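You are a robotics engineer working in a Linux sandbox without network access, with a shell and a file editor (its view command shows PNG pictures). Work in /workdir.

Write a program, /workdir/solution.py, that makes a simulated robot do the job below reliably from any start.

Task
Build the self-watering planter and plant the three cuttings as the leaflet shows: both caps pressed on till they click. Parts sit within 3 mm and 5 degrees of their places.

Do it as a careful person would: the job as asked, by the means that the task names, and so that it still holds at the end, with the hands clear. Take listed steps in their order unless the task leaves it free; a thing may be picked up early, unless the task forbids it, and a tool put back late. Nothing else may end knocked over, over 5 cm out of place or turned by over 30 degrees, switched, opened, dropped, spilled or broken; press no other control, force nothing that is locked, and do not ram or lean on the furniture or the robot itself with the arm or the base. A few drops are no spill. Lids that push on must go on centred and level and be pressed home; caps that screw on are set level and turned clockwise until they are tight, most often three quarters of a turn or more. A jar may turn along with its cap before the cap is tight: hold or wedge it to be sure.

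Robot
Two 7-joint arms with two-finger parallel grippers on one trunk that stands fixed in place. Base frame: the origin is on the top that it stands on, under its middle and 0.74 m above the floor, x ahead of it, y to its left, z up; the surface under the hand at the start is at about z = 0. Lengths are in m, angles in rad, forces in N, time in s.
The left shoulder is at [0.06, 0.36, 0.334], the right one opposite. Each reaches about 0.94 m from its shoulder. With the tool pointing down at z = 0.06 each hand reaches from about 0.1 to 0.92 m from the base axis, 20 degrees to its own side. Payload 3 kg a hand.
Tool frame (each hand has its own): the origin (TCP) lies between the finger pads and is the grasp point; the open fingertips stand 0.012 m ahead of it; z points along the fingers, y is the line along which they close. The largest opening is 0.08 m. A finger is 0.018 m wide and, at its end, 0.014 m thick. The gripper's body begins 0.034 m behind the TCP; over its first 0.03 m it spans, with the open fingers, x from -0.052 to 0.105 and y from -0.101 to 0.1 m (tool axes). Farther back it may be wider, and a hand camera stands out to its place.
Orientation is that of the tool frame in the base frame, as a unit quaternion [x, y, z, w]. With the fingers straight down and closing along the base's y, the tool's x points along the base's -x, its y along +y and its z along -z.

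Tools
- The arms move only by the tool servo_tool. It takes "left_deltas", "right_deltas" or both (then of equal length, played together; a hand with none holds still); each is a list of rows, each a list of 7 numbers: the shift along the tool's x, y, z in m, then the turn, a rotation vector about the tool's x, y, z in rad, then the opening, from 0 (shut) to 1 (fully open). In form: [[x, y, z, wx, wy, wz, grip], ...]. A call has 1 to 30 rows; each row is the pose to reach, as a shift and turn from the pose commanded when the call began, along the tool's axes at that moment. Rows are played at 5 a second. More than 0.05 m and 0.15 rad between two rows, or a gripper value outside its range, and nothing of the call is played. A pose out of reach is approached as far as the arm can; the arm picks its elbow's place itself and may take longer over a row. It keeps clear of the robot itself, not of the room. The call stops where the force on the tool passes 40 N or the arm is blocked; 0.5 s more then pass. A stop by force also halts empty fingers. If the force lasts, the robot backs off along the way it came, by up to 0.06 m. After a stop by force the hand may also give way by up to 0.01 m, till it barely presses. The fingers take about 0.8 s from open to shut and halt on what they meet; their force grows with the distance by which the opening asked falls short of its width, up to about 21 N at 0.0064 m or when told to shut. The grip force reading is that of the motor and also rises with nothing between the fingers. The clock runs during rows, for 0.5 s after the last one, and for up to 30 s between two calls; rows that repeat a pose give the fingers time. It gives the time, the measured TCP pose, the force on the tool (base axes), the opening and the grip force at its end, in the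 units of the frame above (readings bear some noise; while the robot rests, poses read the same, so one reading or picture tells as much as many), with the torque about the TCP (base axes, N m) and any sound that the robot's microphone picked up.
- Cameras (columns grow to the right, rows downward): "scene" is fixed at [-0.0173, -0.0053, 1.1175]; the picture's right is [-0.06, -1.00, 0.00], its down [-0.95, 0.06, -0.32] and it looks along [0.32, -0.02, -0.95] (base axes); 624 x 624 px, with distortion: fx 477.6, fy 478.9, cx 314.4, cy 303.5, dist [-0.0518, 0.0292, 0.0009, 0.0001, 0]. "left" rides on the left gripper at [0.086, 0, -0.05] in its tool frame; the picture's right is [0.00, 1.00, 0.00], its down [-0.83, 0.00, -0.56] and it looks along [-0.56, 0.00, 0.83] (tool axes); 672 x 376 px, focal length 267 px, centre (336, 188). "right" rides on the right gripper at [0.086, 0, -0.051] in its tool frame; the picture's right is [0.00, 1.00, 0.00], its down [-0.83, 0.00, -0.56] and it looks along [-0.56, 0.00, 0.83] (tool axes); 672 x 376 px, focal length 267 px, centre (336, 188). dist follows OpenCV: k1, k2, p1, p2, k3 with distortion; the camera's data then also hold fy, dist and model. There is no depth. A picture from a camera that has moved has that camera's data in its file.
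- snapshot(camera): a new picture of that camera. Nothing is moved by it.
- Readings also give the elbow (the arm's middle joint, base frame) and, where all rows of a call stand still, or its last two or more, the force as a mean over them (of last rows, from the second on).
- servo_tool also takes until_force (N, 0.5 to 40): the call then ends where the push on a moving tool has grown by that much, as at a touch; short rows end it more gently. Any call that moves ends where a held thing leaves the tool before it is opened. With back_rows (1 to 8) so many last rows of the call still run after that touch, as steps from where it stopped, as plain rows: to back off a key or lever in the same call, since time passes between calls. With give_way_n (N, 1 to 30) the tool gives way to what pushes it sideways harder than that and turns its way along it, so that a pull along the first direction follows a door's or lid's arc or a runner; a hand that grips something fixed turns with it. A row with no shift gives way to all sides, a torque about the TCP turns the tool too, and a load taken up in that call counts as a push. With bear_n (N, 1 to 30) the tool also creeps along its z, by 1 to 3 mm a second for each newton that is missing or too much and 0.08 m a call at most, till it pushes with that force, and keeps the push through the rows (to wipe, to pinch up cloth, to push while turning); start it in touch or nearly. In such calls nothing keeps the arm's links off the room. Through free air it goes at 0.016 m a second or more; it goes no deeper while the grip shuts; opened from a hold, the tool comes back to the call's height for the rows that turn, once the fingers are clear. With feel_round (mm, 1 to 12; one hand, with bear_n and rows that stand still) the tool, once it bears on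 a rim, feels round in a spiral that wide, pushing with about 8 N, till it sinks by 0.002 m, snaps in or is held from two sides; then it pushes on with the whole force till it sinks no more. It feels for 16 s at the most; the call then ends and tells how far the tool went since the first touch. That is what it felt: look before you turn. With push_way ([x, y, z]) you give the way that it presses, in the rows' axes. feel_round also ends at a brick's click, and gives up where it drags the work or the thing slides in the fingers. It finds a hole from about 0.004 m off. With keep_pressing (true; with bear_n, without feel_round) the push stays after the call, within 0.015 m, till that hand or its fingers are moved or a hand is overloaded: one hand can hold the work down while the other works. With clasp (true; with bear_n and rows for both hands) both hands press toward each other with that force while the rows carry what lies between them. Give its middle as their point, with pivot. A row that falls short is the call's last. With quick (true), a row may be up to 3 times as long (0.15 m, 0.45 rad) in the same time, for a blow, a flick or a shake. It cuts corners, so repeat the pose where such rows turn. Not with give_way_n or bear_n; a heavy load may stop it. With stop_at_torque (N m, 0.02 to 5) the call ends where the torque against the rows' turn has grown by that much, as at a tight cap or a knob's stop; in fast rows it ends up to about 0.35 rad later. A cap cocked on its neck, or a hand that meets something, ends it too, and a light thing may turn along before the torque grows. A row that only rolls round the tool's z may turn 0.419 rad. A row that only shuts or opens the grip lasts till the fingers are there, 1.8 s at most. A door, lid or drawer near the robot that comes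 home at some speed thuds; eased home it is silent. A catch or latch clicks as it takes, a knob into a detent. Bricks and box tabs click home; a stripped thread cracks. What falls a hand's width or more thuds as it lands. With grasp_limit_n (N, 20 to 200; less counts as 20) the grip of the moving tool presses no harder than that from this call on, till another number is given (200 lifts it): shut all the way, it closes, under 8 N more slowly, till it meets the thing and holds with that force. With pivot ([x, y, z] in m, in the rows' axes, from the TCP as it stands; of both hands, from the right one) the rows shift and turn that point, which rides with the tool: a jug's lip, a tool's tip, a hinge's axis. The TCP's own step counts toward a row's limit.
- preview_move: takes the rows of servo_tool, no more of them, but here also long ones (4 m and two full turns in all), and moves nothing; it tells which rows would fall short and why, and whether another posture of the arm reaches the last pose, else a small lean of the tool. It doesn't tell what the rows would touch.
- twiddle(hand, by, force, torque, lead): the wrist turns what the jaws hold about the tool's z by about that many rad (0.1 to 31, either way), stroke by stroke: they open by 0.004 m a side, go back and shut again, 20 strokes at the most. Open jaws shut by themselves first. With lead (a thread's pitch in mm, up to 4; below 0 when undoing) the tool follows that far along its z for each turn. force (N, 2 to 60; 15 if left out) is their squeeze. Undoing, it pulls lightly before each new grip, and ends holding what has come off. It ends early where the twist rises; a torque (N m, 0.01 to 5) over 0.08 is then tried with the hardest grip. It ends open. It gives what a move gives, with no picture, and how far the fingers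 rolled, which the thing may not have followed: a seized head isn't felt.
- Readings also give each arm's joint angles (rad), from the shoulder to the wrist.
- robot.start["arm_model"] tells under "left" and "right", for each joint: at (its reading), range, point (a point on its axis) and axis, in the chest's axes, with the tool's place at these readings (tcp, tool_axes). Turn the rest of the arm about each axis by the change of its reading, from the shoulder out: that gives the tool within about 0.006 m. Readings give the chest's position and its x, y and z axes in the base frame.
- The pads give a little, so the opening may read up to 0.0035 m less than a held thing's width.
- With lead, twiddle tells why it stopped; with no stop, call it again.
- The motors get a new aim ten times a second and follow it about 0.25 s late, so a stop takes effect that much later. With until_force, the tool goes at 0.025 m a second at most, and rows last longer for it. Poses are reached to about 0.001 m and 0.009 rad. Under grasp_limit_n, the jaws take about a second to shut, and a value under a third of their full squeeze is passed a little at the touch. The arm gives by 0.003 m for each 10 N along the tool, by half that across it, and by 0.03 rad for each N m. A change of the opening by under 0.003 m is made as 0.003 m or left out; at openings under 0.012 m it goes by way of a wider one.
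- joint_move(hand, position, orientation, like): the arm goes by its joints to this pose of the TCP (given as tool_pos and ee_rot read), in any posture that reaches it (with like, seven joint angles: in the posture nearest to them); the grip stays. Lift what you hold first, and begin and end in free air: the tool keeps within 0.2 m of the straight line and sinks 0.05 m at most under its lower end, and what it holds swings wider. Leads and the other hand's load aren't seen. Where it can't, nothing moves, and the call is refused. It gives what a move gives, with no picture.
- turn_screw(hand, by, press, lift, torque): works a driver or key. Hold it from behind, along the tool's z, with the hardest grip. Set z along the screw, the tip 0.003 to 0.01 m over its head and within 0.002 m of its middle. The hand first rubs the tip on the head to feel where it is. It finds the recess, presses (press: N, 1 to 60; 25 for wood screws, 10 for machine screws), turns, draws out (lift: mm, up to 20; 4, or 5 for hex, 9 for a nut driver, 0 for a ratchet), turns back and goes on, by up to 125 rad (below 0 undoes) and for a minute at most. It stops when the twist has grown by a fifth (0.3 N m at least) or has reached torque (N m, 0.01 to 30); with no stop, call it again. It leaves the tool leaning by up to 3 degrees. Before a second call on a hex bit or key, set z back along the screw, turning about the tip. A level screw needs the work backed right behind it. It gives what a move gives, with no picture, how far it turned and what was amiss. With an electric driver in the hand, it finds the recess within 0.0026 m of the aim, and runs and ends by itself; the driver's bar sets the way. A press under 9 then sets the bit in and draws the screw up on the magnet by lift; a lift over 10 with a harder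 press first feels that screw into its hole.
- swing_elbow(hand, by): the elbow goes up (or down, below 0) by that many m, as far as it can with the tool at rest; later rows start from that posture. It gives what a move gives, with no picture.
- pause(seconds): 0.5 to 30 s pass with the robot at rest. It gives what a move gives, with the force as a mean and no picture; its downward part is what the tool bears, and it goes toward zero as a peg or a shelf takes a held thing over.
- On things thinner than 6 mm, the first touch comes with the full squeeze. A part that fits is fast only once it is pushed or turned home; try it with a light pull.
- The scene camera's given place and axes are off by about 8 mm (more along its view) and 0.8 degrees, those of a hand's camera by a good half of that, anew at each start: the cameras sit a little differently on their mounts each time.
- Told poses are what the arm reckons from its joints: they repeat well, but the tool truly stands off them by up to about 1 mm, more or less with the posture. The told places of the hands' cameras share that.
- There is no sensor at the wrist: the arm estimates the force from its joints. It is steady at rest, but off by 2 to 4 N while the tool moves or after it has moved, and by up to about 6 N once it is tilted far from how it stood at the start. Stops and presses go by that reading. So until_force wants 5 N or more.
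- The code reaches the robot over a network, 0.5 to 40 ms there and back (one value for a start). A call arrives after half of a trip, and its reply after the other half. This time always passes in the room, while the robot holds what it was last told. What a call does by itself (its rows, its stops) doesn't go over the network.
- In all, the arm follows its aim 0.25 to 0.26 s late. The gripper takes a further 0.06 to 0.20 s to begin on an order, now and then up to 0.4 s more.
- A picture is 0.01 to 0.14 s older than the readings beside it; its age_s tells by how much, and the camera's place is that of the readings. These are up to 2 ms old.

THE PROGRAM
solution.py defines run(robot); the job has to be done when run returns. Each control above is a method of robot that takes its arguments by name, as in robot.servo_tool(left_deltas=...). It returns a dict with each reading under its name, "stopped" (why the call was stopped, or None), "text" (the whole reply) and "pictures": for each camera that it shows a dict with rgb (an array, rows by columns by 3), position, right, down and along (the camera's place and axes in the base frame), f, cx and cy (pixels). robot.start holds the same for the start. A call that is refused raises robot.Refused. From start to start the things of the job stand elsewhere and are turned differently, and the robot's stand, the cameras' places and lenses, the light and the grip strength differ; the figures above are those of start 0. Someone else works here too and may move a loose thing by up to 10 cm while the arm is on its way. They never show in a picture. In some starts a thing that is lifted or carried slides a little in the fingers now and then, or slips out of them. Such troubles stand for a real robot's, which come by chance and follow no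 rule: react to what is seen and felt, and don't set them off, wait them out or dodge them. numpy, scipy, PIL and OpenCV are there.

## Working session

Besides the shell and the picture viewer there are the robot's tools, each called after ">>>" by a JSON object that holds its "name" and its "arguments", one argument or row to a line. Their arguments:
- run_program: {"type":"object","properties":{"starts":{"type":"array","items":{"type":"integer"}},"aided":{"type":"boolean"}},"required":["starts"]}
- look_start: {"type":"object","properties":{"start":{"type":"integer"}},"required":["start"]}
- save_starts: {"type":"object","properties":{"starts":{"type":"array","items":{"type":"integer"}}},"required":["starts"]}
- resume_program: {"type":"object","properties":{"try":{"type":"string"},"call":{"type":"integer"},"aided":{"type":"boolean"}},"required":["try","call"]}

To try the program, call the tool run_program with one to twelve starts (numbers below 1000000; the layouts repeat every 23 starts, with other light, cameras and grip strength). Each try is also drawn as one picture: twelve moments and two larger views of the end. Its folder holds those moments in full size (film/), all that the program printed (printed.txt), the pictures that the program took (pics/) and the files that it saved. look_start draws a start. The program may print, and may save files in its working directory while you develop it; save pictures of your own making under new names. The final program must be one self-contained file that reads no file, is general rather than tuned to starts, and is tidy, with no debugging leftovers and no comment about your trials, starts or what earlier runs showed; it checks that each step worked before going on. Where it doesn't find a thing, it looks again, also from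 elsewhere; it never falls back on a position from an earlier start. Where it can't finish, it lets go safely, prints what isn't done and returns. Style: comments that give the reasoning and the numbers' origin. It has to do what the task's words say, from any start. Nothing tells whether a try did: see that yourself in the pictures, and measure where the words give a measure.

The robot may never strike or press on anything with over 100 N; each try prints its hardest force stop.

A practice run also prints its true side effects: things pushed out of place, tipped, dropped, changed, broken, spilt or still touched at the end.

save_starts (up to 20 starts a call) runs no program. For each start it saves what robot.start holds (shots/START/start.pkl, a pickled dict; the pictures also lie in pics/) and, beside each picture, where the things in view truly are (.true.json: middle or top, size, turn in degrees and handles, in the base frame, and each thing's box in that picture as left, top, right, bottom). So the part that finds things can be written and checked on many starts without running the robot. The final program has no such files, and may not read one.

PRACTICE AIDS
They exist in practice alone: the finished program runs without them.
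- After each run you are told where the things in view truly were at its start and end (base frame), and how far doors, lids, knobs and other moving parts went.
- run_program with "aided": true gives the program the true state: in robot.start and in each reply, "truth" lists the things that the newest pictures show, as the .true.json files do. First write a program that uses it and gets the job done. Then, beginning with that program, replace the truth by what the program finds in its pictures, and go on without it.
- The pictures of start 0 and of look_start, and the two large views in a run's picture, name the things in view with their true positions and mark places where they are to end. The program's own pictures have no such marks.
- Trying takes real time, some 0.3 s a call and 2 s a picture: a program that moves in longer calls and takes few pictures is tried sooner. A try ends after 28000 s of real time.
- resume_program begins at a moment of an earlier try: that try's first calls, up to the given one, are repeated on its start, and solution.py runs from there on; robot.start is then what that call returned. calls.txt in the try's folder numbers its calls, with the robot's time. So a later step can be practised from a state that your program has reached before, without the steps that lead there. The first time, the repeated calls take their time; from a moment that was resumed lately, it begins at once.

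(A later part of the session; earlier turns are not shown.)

```bash
cd /workdir && ls && wc -l src/*.py && ls runs | tail -15
```

```text
bak
build
dev
pics
py
runs
shots
solution.py
src
start0
tab.py
   122 src/a_head.py
   249 src/b_shapes.py
   212 src/c_arm.py
   503 src/d_plan.py
   284 src/e_view.py
   196 src/f_find.py
   230 src/g_crew.py
   353 src/h_job.py
  2149 total
013_start2
014_start11
015_start0
016_start1
016_start11
016_start12
016_start13
016_start14
016_start15
016_start2
016_start20
016_start22
016_start4
016_start7
016_start9
```

```bash
cd /workdir && for s in 2 14; do echo == $s; ls runs/016_start$s; tail -5 runs/016_start$s/printed.txt; tail -4 runs/016_start$s/calls.txt; done; cat dev/r_map.py; cat dev/r_run.py; cat dev/hooks.py
```

```text
== 2
calls.txt
film
film.png
pics
printed.txt
solution.py
69 93.3 s servo_tool
70 93.3 s snapshot
71 95.9 s servo_tool
72 95.9 s snapshot
== 14
calls.txt
film
film.png
pics
printed.txt
solution.py
67 89.0 s servo_tool
68 89.0 s snapshot
69 91.5 s servo_tool
70 91.5 s snapshot
def run(robot):
    t0 = time.process_time()
    try:
        b = Builder(Spy(robot)); Dev.things = lambda: b.things
        b.survey(); b.update_map()
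    except Exception: note(traceback.format_exc()); print(Dev.lines[-1][-900:])
    for t in b.things:
        c = [o for o in Dev.truth if o.shape is t.shape]
        if c:
            u = min(c, key=lambda o: np.linalg.norm(o.middle - t.middle)); ax = np.arccos(np.clip(t.pose[:3, 2] @ u.pose[:3, 2], -1, 1)) / DEG
            note('FINAL', t.shape.name, (u.middle / MM).round(), (t.middle - u.middle) / MM, 'ax', ax, 'yaw', wrapped(yaw_of(t.pose) - yaw_of(u.pose)) / DEG * bool(t.shape.turns))
    note('cpu', time.process_time() - t0); dump()
_run = run
def run(robot):
    t0 = time.process_time()
    try: _run(Spy(robot))
    except Exception: note(traceback.format_exc()); print(Dev.lines[-1][-900:])
    note('cpu', time.process_time() - t0); dump()


# ---- dev hooks
import pickle, time, traceback
np.set_printoptions(suppress=True, precision=1, linewidth=170)
class Dev:
    truth = []; views = []; lines = []; robot = None; tag = ''; last = None; t = 0
def note(*a):
    Dev.lines.append(f'[{Dev.t:.0f}s #{Dev.robot.n}] ' + ' '.join(f'{x:.2f}' if isinstance(x, float) else str(x) for x in a))
def absorb(reply):
    for t in reply.get('truth') or []:
        if t['name'] in NAMES:
            n = thing_of(t); n.rec = t
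            Dev.truth = [o for o in Dev.truth if not (o.shape is n.shape and np.linalg.norm(o.middle - n.middle) < .012)] + [n]
class Spy:
    def __init__(s, r): s.r = r; s.start = r.start; s.Refused = r.Refused; s.n = 0; Dev.robot = s; absorb(r.start)
    def __getattr__(s, name):
        def call(**k):
            s.n += 1
            try: o = getattr(s.r, name)(**k)
            except s.r.Refused as e:
                note('REFUSED', name, str(e)[:160]); raise
            Dev.t = o.get('time_s', Dev.t)
            if name == 'snapshot': Dev.last = o; absorb(o)
            if o.get('stopped') and 'until_force' not in k: note('STOP', name, o['stopped'][:140])
            if name != 'preview_move' and 'out of reach' in o['text']: note('SHORT', o['text'][o['text'].index('out of reach') - 60:][:200].replace('\n', ' '))
            if o.get('sound'): note('SOUND', o['sound'])
            return o
        return call
_view_init = View.__init__
def _spy_view(self, arm, picture, balls, held=None):
    _view_init(self, arm, picture, balls, held)
    self.n = Dev.robot.n; self.truth = Dev.last.get('truth')
    Dev.views.append(dict(n=self.n, side=arm.side, pic={k: v for k, v in picture.items() if k != 'rgb'}, pose=arm.pose.copy(), width=arm.width, balls=balls.astype(np.float32), truth=self.truth, tag=Dev.tag,
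                          held=held and held.shape.name, hold=arm.hold.copy(), mount=arm.mount.copy(), err=arm.camera_error.copy(), gains=arm.gains.copy(), things=[(t.shape.name, t.pose.copy(), t.fitted, t.held) for t in getattr(Dev, 'things', lambda: [])() if not t.lost]))
View.__init__ = _spy_view
def dump():
    pickle.dump(dict(views=Dev.views, noways=Dev.noways, truth=[t.rec for t in Dev.truth]), open('dev.pkl', 'wb'))
    open('log.txt', 'w').write('\n'.join(Dev.lines) + '\n')
def _near(thing):
    c = [thing_of(t) for t in (Dev.last.get('truth') or []) if NAMES.get(t['name']) is thing.shape]; r = [t for t in (Dev.last.get('truth') or []) if NAMES.get(t['name']) is thing.shape]
    if not c: return None, None
    k = int(np.argmin([np.linalg.norm(t.middle - thing.middle) for t in c])); return c[k], r[k]
def _err(thing):
    t, r = _near(thing)
    return None if t is None else f"{(thing.middle - t.middle) / MM} tilt {tilt_of(thing.pose) / DEG:.1f}/{r['tilt']}" + (f" yaw {yaw_of(thing.pose) / DEG:.1f}/{r['yaw']}" if thing.shape.turns else '')
def _rec(thing):
    t, r = _near(thing)
    return r and (r['centre'], r['foot_top_z'], r['tilt'], r['yaw'])
Dev.err = _err; Dev.rec = _rec
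Dev.pit = lambda w: f"p{np.degrees(np.arctan2(np.hypot(*w.goal[:2, 2]) * np.sign(w.goal[2, 0]), -w.goal[2, 2])):.0f}y{np.degrees(np.arctan2(-w.goal[0, 1], w.goal[1, 1])):.0f}"
Dev.top = lambda: ' '.join('%.2f/%.2f@%d,%d,%d/%d' % l for l in sorted(find.log, reverse=True)[:2])
def _noway(c, arm, joints):
    note('NOWAY', arm.side, arm.joints, joints); Dev.noways.append(dict(side=arm.side, goal=joints, joints=[a.joints for a in c.arms], width=arm.width, fence=c.planner.fence, hold=arm.hold, things=[(t.shape.name, t.pose.copy(), t.held) for t in c.things]))
Dev.noway = _noway; Dev.noways = []
```

```bash
cd /workdir && cat src/a_head.py src/b_shapes.py src/c_arm.py
```

```text
"""Builds the self-watering planter of the leaflet with two arms and their hand cameras.

The hands first photograph the whole table, calibrate their cameras on the trough and find
every part. Then the parts go in one by one, in the leaflet's order. Each is measured again from
close by, gripped, measured in the fingers, fed into its place with a force stop, and looked at
once it is released. A part that lies on its side, or that cannot be taken the way it has to go
in, is first stood on a free spot of the table.

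Lengths are in m and angles in rad, except where a number is multiplied by MM or DEG. A pose is a
4 x 4 matrix. The parts' measures were taken from pictures of the parts.
"""
import re
from contextlib import suppress
from functools import cached_property, lru_cache

import cv2
import numpy as np
from scipy.ndimage import gaussian_filter1d, map_coordinates
from scipy.spatial import ConvexHull, cKDTree
from scipy.spatial.distance import cdist
from scipy.spatial.transform import Rotation

MM = 0.001
DEG = np.pi / 180
UP = np.array([0.0, 0.0, 1.0])


class Trouble(Exception):
    """A step did not go as planned. The caller looks again and tries anew."""


class NoWay(Trouble):
    """An arm finds no free way to where it should go. It has not moved."""


class Slip(Trouble):
    """The held thing has left this arm's fingers."""

    def __init__(self, arm):
        super().__init__(f"a part slipped out of the {arm.side} hand")
        self.arm = arm


# ----------------------------------------------------------------------------- poses

def pose_of(position=(0, 0, 0), rotation=None):
    pose = np.eye(4)
    pose[:3, 3] = position
    if rotation is not None:
        pose[:3, :3] = rotation
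    return pose


def turn(x=0.0, y=0.0, z=0.0):
    """The pose that turns by this rotation vector."""
    return pose_of(rotation=cv2.Rodrigues(np.array([x, y, z], float))[0])


def turns_about(axis, angles):
    """The poses that turn by these angles about x (0), y (1) or z (2)."""
    poses = np.tile(np.eye(4), (len(angles), 1, 1))
    i, j = (axis + 1) % 3, (axis + 2) % 3
    poses[:, i, i] = poses[:, j, j] = np.cos(angles)
    poses[:, j, i], poses[:, i, j] = np.sin(angles), -np.sin(angles)
    return poses


def moved(pose, by):
    """The pose (or poses) shifted along the base axes."""
    pose = pose.copy()
    pose[..., :3, 3] += by
    return pose


def placed(pose, points):
    return np.asarray(points) @ pose[:3, :3].T + pose[:3, 3]


def inverse(pose):
    back = np.zeros_like(pose)
    back[..., :3, :3] = pose[..., :3, :3].swapaxes(-1, -2)
    back[..., :3, 3:] = -back[..., :3, :3] @ pose[..., :3, 3:]
    back[..., 3, 3] = 1
    return back


def rotation_vector(rotation):
    return Rotation.from_matrix(rotation).as_rotvec()


def unit(vector):
    vector = np.asarray(vector, float)
    return vector / np.maximum(np.linalg.norm(vector, axis=-1, keepdims=True), 1e-12)


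def yaw_of(pose):
    return np.arctan2(pose[1, 0], pose[0, 0])


def tilt_of(pose):
    return np.arccos(np.clip(pose[2, 2], -1, 1))


def wrapped(angle):
    return (angle + np.pi) % (2 * np.pi) - np.pi


def gap_between(a, b):
    """How far apart two poses are, and by what angle."""
    return np.linalg.norm(a[:3, 3] - b[:3, 3]), np.linalg.norm(rotation_vector(a[:3, :3].T @ b[:3, :3]))


def between(a, b, share):
    """The pose that lies this share of the way from a to b."""
    twist = rotation_vector(a[:3, :3].T @ b[:3, :3])
    return moved(a @ turn(*(twist * share)), (b[:3, 3] - a[:3, 3]) * share)


def tool_pose(position, yaw=0.0, pitch=0.0):
    """Fingers down, the camera toward -x; then pitched about the line along which the fingers
    close (above 0 the camera rises over the TCP), and turned about the vertical."""
    return pose_of(position) @ turn(z=yaw) @ turn(y=pitch + np.pi)


# ----------------------------------------------------------------------------- the things' shapes

def ring(radius, middle, count=40):
    angles = np.arange(count) * 2 * np.pi / count
    return np.c_[radius * np.cos(angles), radius * np.sin(angles), np.zeros(count)] + middle


class Piece:
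    """A convex piece of a thing, given by its corners in mm."""

    def __init__(self, corners, colour=None):
        self.corners = np.asarray(corners, float) * MM
        self.colour = colour
        self.middle = self.corners.mean(0)
        self.extent = np.linalg.norm(self.corners - self.middle, axis=1).max()
        hull = ConvexHull(self.corners)
        self.faces = np.unique(hull.equations.round(5), axis=0)
        # Points over the surface, about 6 mm apart, for keeping clear of it.
        skin = []
        for triangle in self.corners[hull.simplices]:
            count = int(np.linalg.norm(triangle - triangle[[1, 2, 0]], axis=1).max() / 0.005) + 1
            i, j = np.triu_indices(count + 1)
            skin.append(np.c_[i, j - i, count - j] / count @ triangle)
        skin = np.vstack([self.corners, *skin])
        self.skin = skin[np.unique((skin / 0.006).round(), axis=0, return_index=True)[1]]

    def heights(self, points):
        """How far the points lie over each face."""
        return points @ self.faces[:, :3].T + self.faces[:, 3]

    def span(self, start, ends):
        """Where the lines from start (0) through ends (1) enter and leave the piece. A line
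        that misses it leaves before it enters."""
        rates = (ends - start) @ self.faces[:, :3].T
        meets = -self.heights(start) / np.where(np.abs(rates) < 1e-12, 1e-12, rates)
        return (np.where(rates < 0, meets, -np.inf).max(1),
                np.where(rates >= 0, meets, np.inf).min(1))


def lathed(*profile, at=(0, 0), colour=None):
    """A round piece from its (height, radius) pairs."""
    return Piece(np.vstack([ring(radius, [*at, height]) for height, radius in profile]), colour)


def block(xs, ys, zs):
    return Piece([[x, y, z] for x in xs for y in ys for z in zs])


def rod(start, end, radius):
    way = unit(np.subtract(end, start))
    across = np.array([[way[2], 0, -way[0]], [0, 1, 0], way])     # rods lie in the x-z plane
    section = ring(radius, [0, 0, 0], 20) @ across
    return Piece(np.vstack([section + start, section + end]))


def leaf(stalk, tip):
    """A heart-shaped leaf: at each share of its length, its half width and how its edges rise."""
    stalk, tip = np.array(stalk, float), np.array(tip, float)
    aside = unit(np.cross(UP, tip - stalk))
    blade = [stalk + share * (tip - stalk) + side * width * aside + rise * UP for side in (-1, 1)
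             for share, width, rise in ((0.03, 8, 0.5), (0.15, 13.6, 1.5), (0.33, 14.5, 2.5), (0.6, 10.5, 3))]
    return Piece([stalk, tip, *blade], "leaf")


def circle_mark(middle, radius, brighter):
    """A sharp round edge on a level face: its points, outward directions, and on which side it
    is brighter (1 inside, -1 outside, 0 unknown)."""
    count = int(np.clip(3 * radius, 20, 48))
    return ring(radius, middle, count) * MM, ring(1, [0, 0, 0], count), np.full(count, brighter)


def line_mark(start, end, outward, count):
    return np.linspace(start, end, count) * MM, np.tile(outward, (count, 1)), np.ones(count)


class Grip:
    """A place to hold a thing by: a rod of this width through a point (mm). The pads' middles may
    lie up to leeway (mm, back and forth) along the rod from there. They close across the rod from
    any side or, where it is flat, along closing. On their way they may have to pass a wider spot.
    Second-best grips have a cost."""

    def __init__(self, point, width, leeway, along=UP, closing=None, passing=0, cost=0.0):
        self.point, self.width, self.leeway = np.array(point) * MM, width * MM, np.array(leeway) * MM
        self.openings = max(width, passing) * MM + np.array([0.014, 0.009])     # to take, to let go
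        self.flat, self.cost = closing is not None, cost
        across = closing if self.flat else (0, 1, 0)
        self.frame = pose_of(self.point, np.array([np.cross(across, along), across, along]).T)

    def holds(self, side, lean, along, across):
        """The thing's poses in the tool frame, and their costs, for numbers from 0 to 1: from
        which side the pads close, how the fingers lean about that line, and how far off the best
        spot the pads lie. They are 18 mm square, with their middles 2 mm ahead of the TCP."""
        side = 2 * np.pi * (np.floor(2 * side) / 2 if self.flat else side)
        lean, along, across = 2 * np.pi * lean, 2 * along - 1, 2 * across - 1
        brink = 0.007 * (np.abs(np.cos(lean)) + np.abs(np.sin(lean)))       # 2 mm inside their edge
        shifts = np.c_[brink * across, 0 * across, np.abs(along) * self.leeway[(along > 0).astype(int)]]
        pads = turns_about(2, side) @ moved(turns_about(1, lean), shifts)
        off = 0.6 * along ** 2 + across ** 2
        return inverse(self.frame @ pads @ pose_of([0, 0, -0.002])), self.cost + 0.7 * off + 0.6 * off ** 2


def end_grip(length):
    """A short round thing that lies can be taken by its two ends."""
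    return Grip((0, 0, length / 2), length, (-4, 4), along=(1, 0, 0), closing=UP, cost=1)


class Shape:
    """A kind of thing. Its frame has z up and its origin under its middle as it stands.

    grips lists the best first. turns counts the ways that it may be turned about z in its place;
    0 for any way. A thing that is not outlined is measured by its marks alone. solid picks the
    points (mm) of its surface by which it is looked for.
    """

    def __init__(self, name, colour, pieces, marks=(), grips=(), turns=0, outlined=True, solid=None):
        self.name, self.colour, self.pieces = name, colour, pieces
        self.marks = [np.concatenate(column) for column in zip(*marks)]
        self.grips, self.turns = grips, turns
        self.body = [piece for piece in pieces if piece.colour != "leaf"]
        self.outlined = pieces if outlined else []
        self.corners = np.vstack([piece.corners for piece in self.body])
        self.skin = np.vstack([piece.skin for piece in pieces])
        self.height = self.corners[:, 2].max()
        self.radius = np.linalg.norm(self.corners[:, :2], axis=1).max()
        self.middle = np.array([0, 0, self.height / 2])
        # A part stands safely on the table if it is at least a sixth as wide as it is tall.
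        self.stands = bool(grips) and np.ptp(self.corners[:, :2], axis=0).min() > self.height / 6
        self.extent = np.linalg.norm(self.skin - self.middle, axis=1).max()
        self.large = self.extent > 0.15
        # Probes lie a little inside it, where pictures from any side show its colour. The halo
        # lies a little outside, where they should not.
        skin = np.vstack([piece.skin for piece in self.body])
        outward = np.vstack([piece.faces[piece.heights(piece.skin).argmax(1), :3] for piece in self.body])
        some = np.random.default_rng(0).permutation(np.flatnonzero(solid(skin / MM) if solid else skin[:, 2] > -1))
        count = int(np.clip(2000 * self.extent, 60, 200))
        self.probes = (skin - 0.0015 * outward)[some[:count]]
        if self.large:      # from above, all pictures show its colour over it and under it too
            some = some[np.abs(outward[some, 2]) < 0.9]
        halo, hull = (skin + 0.006 * outward)[some[:8 * count]], ConvexHull(self.corners).equations
        self.halo = halo[(halo @ hull[:, :3].T + hull[:, 3]).max(1) > 0.004][:count]


PICK_LIFT = 0.045       # straight up out of the board's deepest hole (25 mm), with room to spare


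class Thing:
    def __init__(self, shape, pose):
        self.shape, self.pose = shape, pose
        self.held = False
        self.fitted = False     # sits in its place in the planter
        self.lift = PICK_LIFT   # how far straight up it has to be lifted from where it is
        self.lost = False       # it is not where its pose says
        self.sure = True        # its pose is, or was till it was lost, good enough to plan a grip
        self.clicked = False    # a cap that was heard to snap on
        self.presses = 0        # how often a cap was pressed in vain since it was set on

    @property
    def middle(self):
        return placed(self.pose, self.shape.middle)

    @property
    def bottom(self):
        return placed(self.pose, self.shape.corners)[:, 2].min()

    @property
    def standing(self):
        return bool(tilt_of(self.pose) < 0.3)

    def set_down(self, spot, upright):
        """Its pose when set down on the spot, by the least turn: upright, or else on its side."""
        tilt = tilt_of(self.pose)
        wanted = 0 if upright else tilt if abs(tilt - np.pi / 2) < 0.3 else np.pi / 2
        hinge = unit(np.cross(UP, self.pose[:3, 2]) + [1e-6, 0, 0])
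        pose = turn(*hinge * (wanted - tilt)) @ moved(self.pose, -self.middle)
        return moved(pose, spot - placed(pose, self.shape.corners)[:, 2].min() * UP)


# Places in the frame of the trough or the deck (mm): x runs toward the end with the gauge.
POT_PLACES = [(-115, -8), (-25, -8), (65, -8)]
GAUGE_PLACE = (140, -28)
FILLER_PLACE = (140, 28)
ARCH_PLACES = [(-105, 46), (35, 46)]
ARCH_SOCKETS = [(x + leg, y) for x, y in ARCH_PLACES for leg in (-45, 45)]

TROUGH = Shape("trough", "grey", [
    block((-175, 175), (-57, 57), (0, 5)),
    block((-180, 180), (-62.5, -57), (0, 60)), block((-180, 180), (57, 62.5), (0, 60)),
    block((-180, -174.5), (-57, 57), (0, 60)), block((174.5, 180), (-57, 57), (0, 60)),
    *[lathed((0, 11), (20, 11), at=place) for place in POT_PLACES]], marks=[
    *[circle_mark((*place, 20), 11.2, 1) for place in POT_PLACES],
    *[circle_mark((*place, 20), 6.4, -1) for place in POT_PLACES],
    circle_mark((*GAUGE_PLACE, 18), 17.2, 1), circle_mark((*GAUGE_PLACE, 18), 11.6, -1)], outlined=False)

DECK_TOP = 12       # over the lower edge of the lip that drops into the trough
DECK = Shape("deck", "white", [
    block((-180, 180), (-62.5, 62.5), (8, DECK_TOP)), block((-173, 173), (-56, 56), (0, 8)),
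    block((16, 24), (-33, 17), (DECK_TOP, 36)),
    lathed((DECK_TOP, 10.5), (25, 10.5), at=FILLER_PLACE),
    *[lathed((DECK_TOP, 8), (32, 8), at=place) for place in ARCH_SOCKETS]], marks=[
    *[line_mark((-176, side * 62.5, DECK_TOP), (176, side * 62.5, DECK_TOP), (0, side, 0), 60)
      for side in (-1, 1)],
    *[line_mark((side * 180, -59, DECK_TOP), (side * 180, 59, DECK_TOP), (side, 0, 0), 24)
      for side in (-1, 1)],
    *[circle_mark((*place, DECK_TOP), 24, -1) for place in POT_PLACES],
    circle_mark((*GAUGE_PLACE, DECK_TOP), 11.5, -1), circle_mark((*FILLER_PLACE, 25), 6.5, -1),
    *[circle_mark((*place, 32), 4.3, -1) for place in ARCH_SOCKETS]],
    grips=[Grip((20, -3, 27), 8, (-2, 6), closing=(1, 0, 0))], turns=1, outlined=False,
    solid=lambda points: cdist(points[:, :2], [*POT_PLACES, GAUGE_PLACE]).min(1) > 27)

WICK = Shape("wick", "cream", [lathed((0, 5), (1, 6), (35, 6), (36, 5))],
             marks=[circle_mark((0, 0, 36), 5.2, 0)],
             grips=[Grip((0, 0, 29), 12, (-11, 10)), end_grip(36)])
FILLER_CAP = Shape("filler cap", "blue", [lathed((0, 16), (18, 16), (19.4, 15.4), (20, 14))],
                   grips=[Grip((0, 0, 14), 32, (-4, 7)), end_grip(20)])
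POT = Shape("pot", "clay", [lathed((0, 20), (26, 23.5)), lathed((26, 28), (40, 28))],
            marks=[circle_mark((0, 0, 40), 24.5, -1)],
            grips=[Grip((0, 0, 38), 56, (-5, 5))])
# The tube is held just under its collar, where the pads lie on it over their whole height.
TUBE = Shape("gauge tube", "green", [lathed((0, 10), (1, 11), (95, 11)), lathed((82, 14), (86, 14))],
             marks=[circle_mark((0, 0, 95), 8, -1)],
             grips=[Grip((0, 0, 70), 22, (-20, 1), passing=28), Grip((0, 0, 86), 28, (-2, 3), cost=0.7)])
FLOAT = Shape("gauge float", "red", [
    lathed((0, 5), (2, 7), (30, 7), (35, 2.6)), lathed((35, 2.6), (83, 2.6)),
    lathed((83, 2.6), (87, 6), (102, 6), (105, 4))],
    grips=[Grip((0, 0, 103), 12, (-8, 3)), Grip((0, 0, 20), 14, (-6, 6), cost=1)])
GAUGE_CAP = Shape("gauge cap", "clear", [lathed((0, 15), (34, 15), (36, 14.5), (37.5, 13), (38, 11))],
                  grips=[Grip((0, 0, 23), 30, (-8, 10)), end_grip(38)])
ARCH_LINE = [(-45, 0, 0), *[(-45 * np.cos(a), 0, 126 + 45 * np.sin(a))
                            for a in np.linspace(0, np.pi, 11)], (45, 0, 0)]
ARCH = Shape("cane arch", "cane", [rod(a, b, 4) for a, b in zip(ARCH_LINE, ARCH_LINE[1:])], grips=[
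    Grip((0, 0, 170), 8, (-2, 2), along=(1, 0, 0), closing=(0, 1, 0)),
    *[Grip((x, 0, 110), 8, (-30, 10), cost=1) for x in (-45, 45)]], turns=2)
CUTTING = Shape("cutting", "brown", [
    lathed((0, 15), (2, 16), (34, 19)), lathed((34, 5.8), (119, 5.8), (120, 5)),
    leaf((6.5, 3, 47), (37.5, 4, 71.5)), leaf((-5.5, -4.5, 62), (-35.5, -11.3, 87.5))],
    grips=[Grip((0, 0, 110), 12, (-8, 9))], turns=1)

# The board has recesses, 15 mm deep, for wicks, float, tube and cuttings, and four sockets.
BOARD_TOP = 20
RECESSES = [(-90, -95, 6.5), (-45, -95, 6.5), (0, -95, 6.5), (45, -95, 7.5), (95, -95, 11.5),
            (-85, -10, 17.7), (0, -10, 17.7), (85, -10, 17.7)]
BOARD = Shape("parts board", "wood", [
    block((-125, 125), (-115, 115), (0, BOARD_TOP)),
    *[lathed((BOARD_TOP, 7.5), (30, 7.5), at=(x, 85)) for x in (-107.5, -17.5, 17.5, 107.5)]],
    marks=[circle_mark((x, y, BOARD_TOP), radius, -1) for x, y, radius in RECESSES])
LEAFLET = Shape("leaflet", "print", [Piece([[x, y, z] for x in (-210, 210) for y, z in (
    (-96, 0), (96, 0), (54, 265), (60, 262))])], solid=lambda points: (points[:, 1] < 40) & (points[:, 2] < 5))


# ----------------------------------------------------------------------------- the arms

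FULL_OPENING = 0.08
FINGERTIP = 0.012           # ahead of the TCP
CAMERA_LEAN = 34.3 * DEG    # at this pitch of the tool its camera looks straight down
ROW_SHIFT, ROW_TURN, ROWS_PER_CALL = 0.048, 0.14, 30    # just inside servo_tool's limits


def hand_boxes(opening):
    """The hand as boxes in the tool frame (lows, highs): two fingertips, two finger roots, the
    body, the block on its back, the camera, its stalk and the handle on the wrist."""
    half = opening / 2 / MM
    boxes = np.array([
        [-9, half, -7, 9, half + 14, 12], [-9, -half - 14, -7, 9, -half, 12],
        [-11, half + 8, -34, 11, half + 26, -7], [-11, -half - 26, -34, 11, -half - 8, -7],
        [-20, -101, -112, 20, 101, -34], [-52, -17, -82, -20, 17, -44],
        [73, -16, -83, 108, 16, -47], [20, -6, -98, 76, 6, -68],
        [-80, -80, -158, 0, 0, -110]]) * MM
    return boxes[:, :3], boxes[:, 3:]


def camera_pose(picture):
    """A camera's frame has x to the right, y down and z along its view."""
    axes = np.array([picture["right"], picture["down"], picture["along"]]).T
    return pose_of(picture["position"], Rotation.from_matrix(axes).as_matrix())


class Arm:
    """One arm: a model of its joints, and moves of its tool to poses in the base frame."""

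    # Radii of the balls that link_balls sets along the arm: shoulder (2), upper arm (2),
    # elbow (2), forearm (6), wrist (4).
    BALLS = np.array([65, 65, 60, 60, 60, 60, 60, 60, 45, 45, 50, 50, 55, 50, 50, 46]) * MM

    def __init__(self, robot, side):
        self.robot, self.side = robot, side
        model = robot.start["arm_model"][side]
        chest = pose_of(robot.start["chest position"], np.array(robot.start["chest axes"]).T)
        self.reference = np.array(model["at"])
        self.limits = np.array(model["range"])
        self.points = placed(chest, model["point"])
        self.axes = unit(np.array(model["axis"]) @ chest[:3, :3].T)
        self.crosses = np.cross(np.eye(3)[None], self.axes[:, None, :])
        self.tool = chest @ pose_of(model["tcp"], Rotation.from_matrix(
            np.array(model["tool_axes"]).T).as_matrix())
        self.base = np.array([*self.points[0, :2], 0.0])
        self.snapped = False            # a cap has been heard to snap
        self.read(robot.start)
        self.aim = self.pose            # the pose last commanded: rows count from it
        self.opening = FULL_OPENING     # the opening last asked for
        self.mounts = []
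        self.note_mount(robot.start["pictures"][side])
        self.camera_error = np.eye(4)   # from the camera's told pose to its true one
        self.gains = np.ones(3, np.float32)     # even out the camera's brightness and colour cast
        self.way = None                 # the Way that the hand is on; None in free air
        self.load = self.grip = self.origin = None      # the held thing, its Grip, the Place it came from
        self.hold = np.eye(4)           # the held thing's pose in the tool frame

    # -- model

    def forward(self, joints):
        """Tool poses, and the joints' points and axes, for rows of joint angles."""
        joints = np.atleast_2d(joints)
        rotation = np.tile(np.eye(3), (len(joints), 1, 1))
        shift = np.zeros((len(joints), 3))
        points, axes = [], []
        for j, cross in enumerate(self.crosses):
            points.append(rotation @ self.points[j] + shift)
            axes.append(rotation @ self.axes[j])
            angle = (joints[:, j] - self.reference[j])[:, None, None]
            rotation = rotation @ (np.eye(3) + np.sin(angle) * cross
                                   + (1 - np.cos(angle)) * (cross @ cross))
            shift = points[-1] - rotation @ self.points[j]
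        poses = np.tile(np.eye(4), (len(joints), 1, 1))
        poses[:, :3, :3], poses[:, :3, 3] = rotation, shift
        return poses @ self.tool, np.stack(points, 1), np.stack(axes, 1)

    def solve(self, poses, seeds, rounds=12):
        """Joint angles near the seeds that reach the poses, by damped least squares, and whether
        they do. The third joint, which swings the elbow out, stays as seeded."""
        poses = poses.reshape(-1, 4, 4)
        joints = np.array(np.broadcast_to(seeds, (len(poses), 7)), float)
        for _ in range(rounds):
            now, points, axes = self.forward(joints)
            twist = rotation_vector(poses[:, :3, :3] @ now[:, :3, :3].transpose(0, 2, 1))
            error = np.hstack([poses[:, :3, 3] - now[:, :3, 3], 0.3 * twist])
            slope = np.concatenate([np.cross(axes, now[:, None, :3, 3] - points), 0.3 * axes], 2)
            slope[:, 2] = 0
            normal = slope.transpose(0, 2, 1) @ slope + 1e-4 * np.eye(6)
            step = (slope @ np.linalg.solve(normal, error[..., None]))[..., 0]
            joints += step * 0.6 / np.maximum(np.abs(step).max(1, keepdims=True), 0.6)
            joints[:, :6] = joints[:, :6].clip(self.limits[:6, 0], self.limits[:6, 1])
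        return joints, np.linalg.norm(error, axis=1) < 0.001

    def posture(self, poses, swing=0.0):
        """Elbow-up joint angles for the poses, the third joint at swing, and whether they reach."""
        poses = poses.reshape(-1, 4, 4)
        wrist = poses[:, :3, 3] - 0.2 * poses[:, :3, 2] - self.base
        sign = np.sign(self.axes[0, 2])     # the two arms count their turns in opposite senses
        bearing = np.arctan2(wrist[:, 1], wrist[:, 0])
        seeds = np.tile([0, 0, 0, 2.2, 0, 1.3, 0], (len(poses), 1))
        seeds[:, 0], seeds[:, 2] = sign * bearing - swing, swing
        seeds[:, 6] = sign * (bearing - np.arctan2(-poses[:, 0, 1], poses[:, 1, 1]))
        joints, reached = self.solve(poses, seeds, rounds=20)
        middle = self.limits[6].mean()
        joints[:, 6] = middle + wrapped(joints[:, 6] - middle)
        return joints, reached

    def slack(self, joints):
        """How far each joint is from the nearer end of its range."""
        return np.minimum(joints - self.limits[:, 0], self.limits[:, 1] - joints)

    def link_balls(self, joints):
        """Tool poses, and the middles of the balls (see BALLS) that stand for the links."""
        poses, points, axes = self.forward(joints)
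        shoulder, upper, elbow, wrist = (points[:, j] for j in (1, 2, 3, 4))
        along = axes[:, 4] * np.sign(np.sum(axes[:, 4] * (wrist - elbow), 1, keepdims=True))
        return poses, np.stack([
            shoulder + 0.07 * axes[:, 1], shoulder - 0.07 * axes[:, 1],
            0.6 * shoulder + 0.4 * upper, 0.3 * shoulder + 0.7 * upper,
            elbow + 0.055 * axes[:, 3], elbow - 0.055 * axes[:, 3],
            wrist - 0.31 * along, wrist - 0.22 * along,
            wrist - 0.11 * along + 0.07 * axes[:, 5], wrist - 0.11 * along - 0.07 * axes[:, 5],
            wrist + 0.075 * axes[:, 5], wrist - 0.075 * axes[:, 5],
            wrist, *[poses[:, :3, 3] - back * poses[:, :3, 2] for back in (0.247, 0.197, 0.152)],
        ], 1)

    # -- moves

    def read(self, reply):
        rotation = Rotation.from_quat(reply[f"{self.side}_ee_rot"]).as_matrix()
        self.pose = pose_of(reply[f"{self.side}_tool_pos"], rotation)
        self.joints = np.array(reply[f"{self.side}_joint angles"])
        self.force = np.array(reply[f"{self.side}_force"])
        self.width = reply[f"{self.side}_gripper_width"]
        self.snapped |= bool(re.search(r"heard:.*(snap|click)", reply["text"]))
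        self.reply = reply

    def note_mount(self, picture):
        """The camera's told pose in the tool frame, as a mean that evens out the readings' noise."""
        self.mounts.append(inverse(self.pose) @ camera_pose(picture))
        mean = np.mean(self.mounts[:12], 0)
        self.mount = pose_of(mean[:3, 3], Rotation.from_matrix(mean[:3, :3]).as_matrix())

    def rows(self, poses):
        back = inverse(self.aim)
        steps = [back @ pose for pose in poses]
        grip = self.opening / FULL_OPENING
        return {f"{self.side}_deltas": [
            [*s[:3, 3].tolist(), *rotation_vector(s[:3, :3]).tolist(), grip] for s in steps]}

    def play(self, poses, **options):
        """One call of servo_tool. Returns why it ended early, or None."""
        self.read(self.robot.servo_tool(**self.rows(poses), **options))
        stopped = self.reply["stopped"]
        if not stopped and "out of reach" in self.reply["text"]:
            stopped = "out of reach"
        strayed = np.linalg.norm(self.pose[:3, 3] - poses[-1][:3, 3]) > 0.004
        self.aim = self.pose if stopped or strayed or "bear_n" in options else poses[-1]
        if stopped and "left the tool" in stopped:
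            raise Slip(self)
        return stopped

    def heed(self, stopped):
        """On a way that should be free, any early end is trouble."""
        if stopped:
            raise Slip(self) if "left the tool" in stopped else Trouble(f"the {self.side} hand was stopped: {stopped}")

    def move(self, *poses, pace=1.0):
        """Through the poses, at this share of the top speed, easing in and out so that what is
        held does not turn in the pads."""
        knots = [self.aim, *poses]
        lengths = [max(*np.divide(gap_between(a, b), (ROW_SHIFT, ROW_TURN)), 1e-9) for a, b in zip(knots, knots[1:])]
        marks = np.r_[0, np.cumsum(lengths)] / pace
        # Long ways are cut into equal calls, each with half-speed first and last rows, and one
        # more in which the arm comes to rest.
        calls = int(np.ceil(marks[-1] / (ROWS_PER_CALL - 2)))
        for call in range(calls):
            steps = np.r_[0.5, np.ones(int(np.ceil(marks[-1] / calls)) - 1), 0.5, 0]
            shares = (call + np.cumsum(steps) / steps.sum()) / calls
            places = np.interp(shares * marks[-1], marks, np.arange(len(knots)))
            whole = np.minimum(places.astype(int), len(knots) - 2)
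            self.heed(self.play([between(knots[k], knots[k + 1], place - k) for k, place in zip(whole, places)]))

    def lower(self, by, stride, force):
        """Straight down, by stride a row, till the tool is pushed with force. True if it was."""
        count = int(np.ceil(by / stride))
        poses = [moved(self.aim, -by * k / count * UP) for k in range(1, count + 1)]
        return any(self.play(poses[first:first + ROWS_PER_CALL], until_force=force)
                   for first in range(0, count, ROWS_PER_CALL))

    def take_posture(self, joints):
        """Brings the arm into this posture, as far as it can, with the tool's pose kept. In swings
        of 0.45 rad the tool strays by no more than about 5 mm on the way."""
        pose, swings = self.aim, int(np.abs(joints - self.joints).max() / 0.45) + 1
        for like in self.solve(np.tile(pose, (swings, 1, 1)), np.linspace(self.joints, joints, swings + 1)[1:])[0]:
            try:
                self.read(self.robot.joint_move(
                    hand=self.side, position=pose[:3, 3].tolist(), like=like.tolist(),
                    orientation=Rotation.from_matrix(pose[:3, :3]).as_quat().tolist()))
            except self.robot.Refused:
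                break
            self.aim = self.pose
            self.heed(self.reply["stopped"])
        self.move(pose)

    def set_opening(self, opening, **options):
        """The fingers take up to 0.6 s to begin and 0.8 s for their whole way: 7 rows."""
        self.opening = float(np.clip(opening, 0, FULL_OPENING))
        self.play([self.aim] * 7, **options)
```

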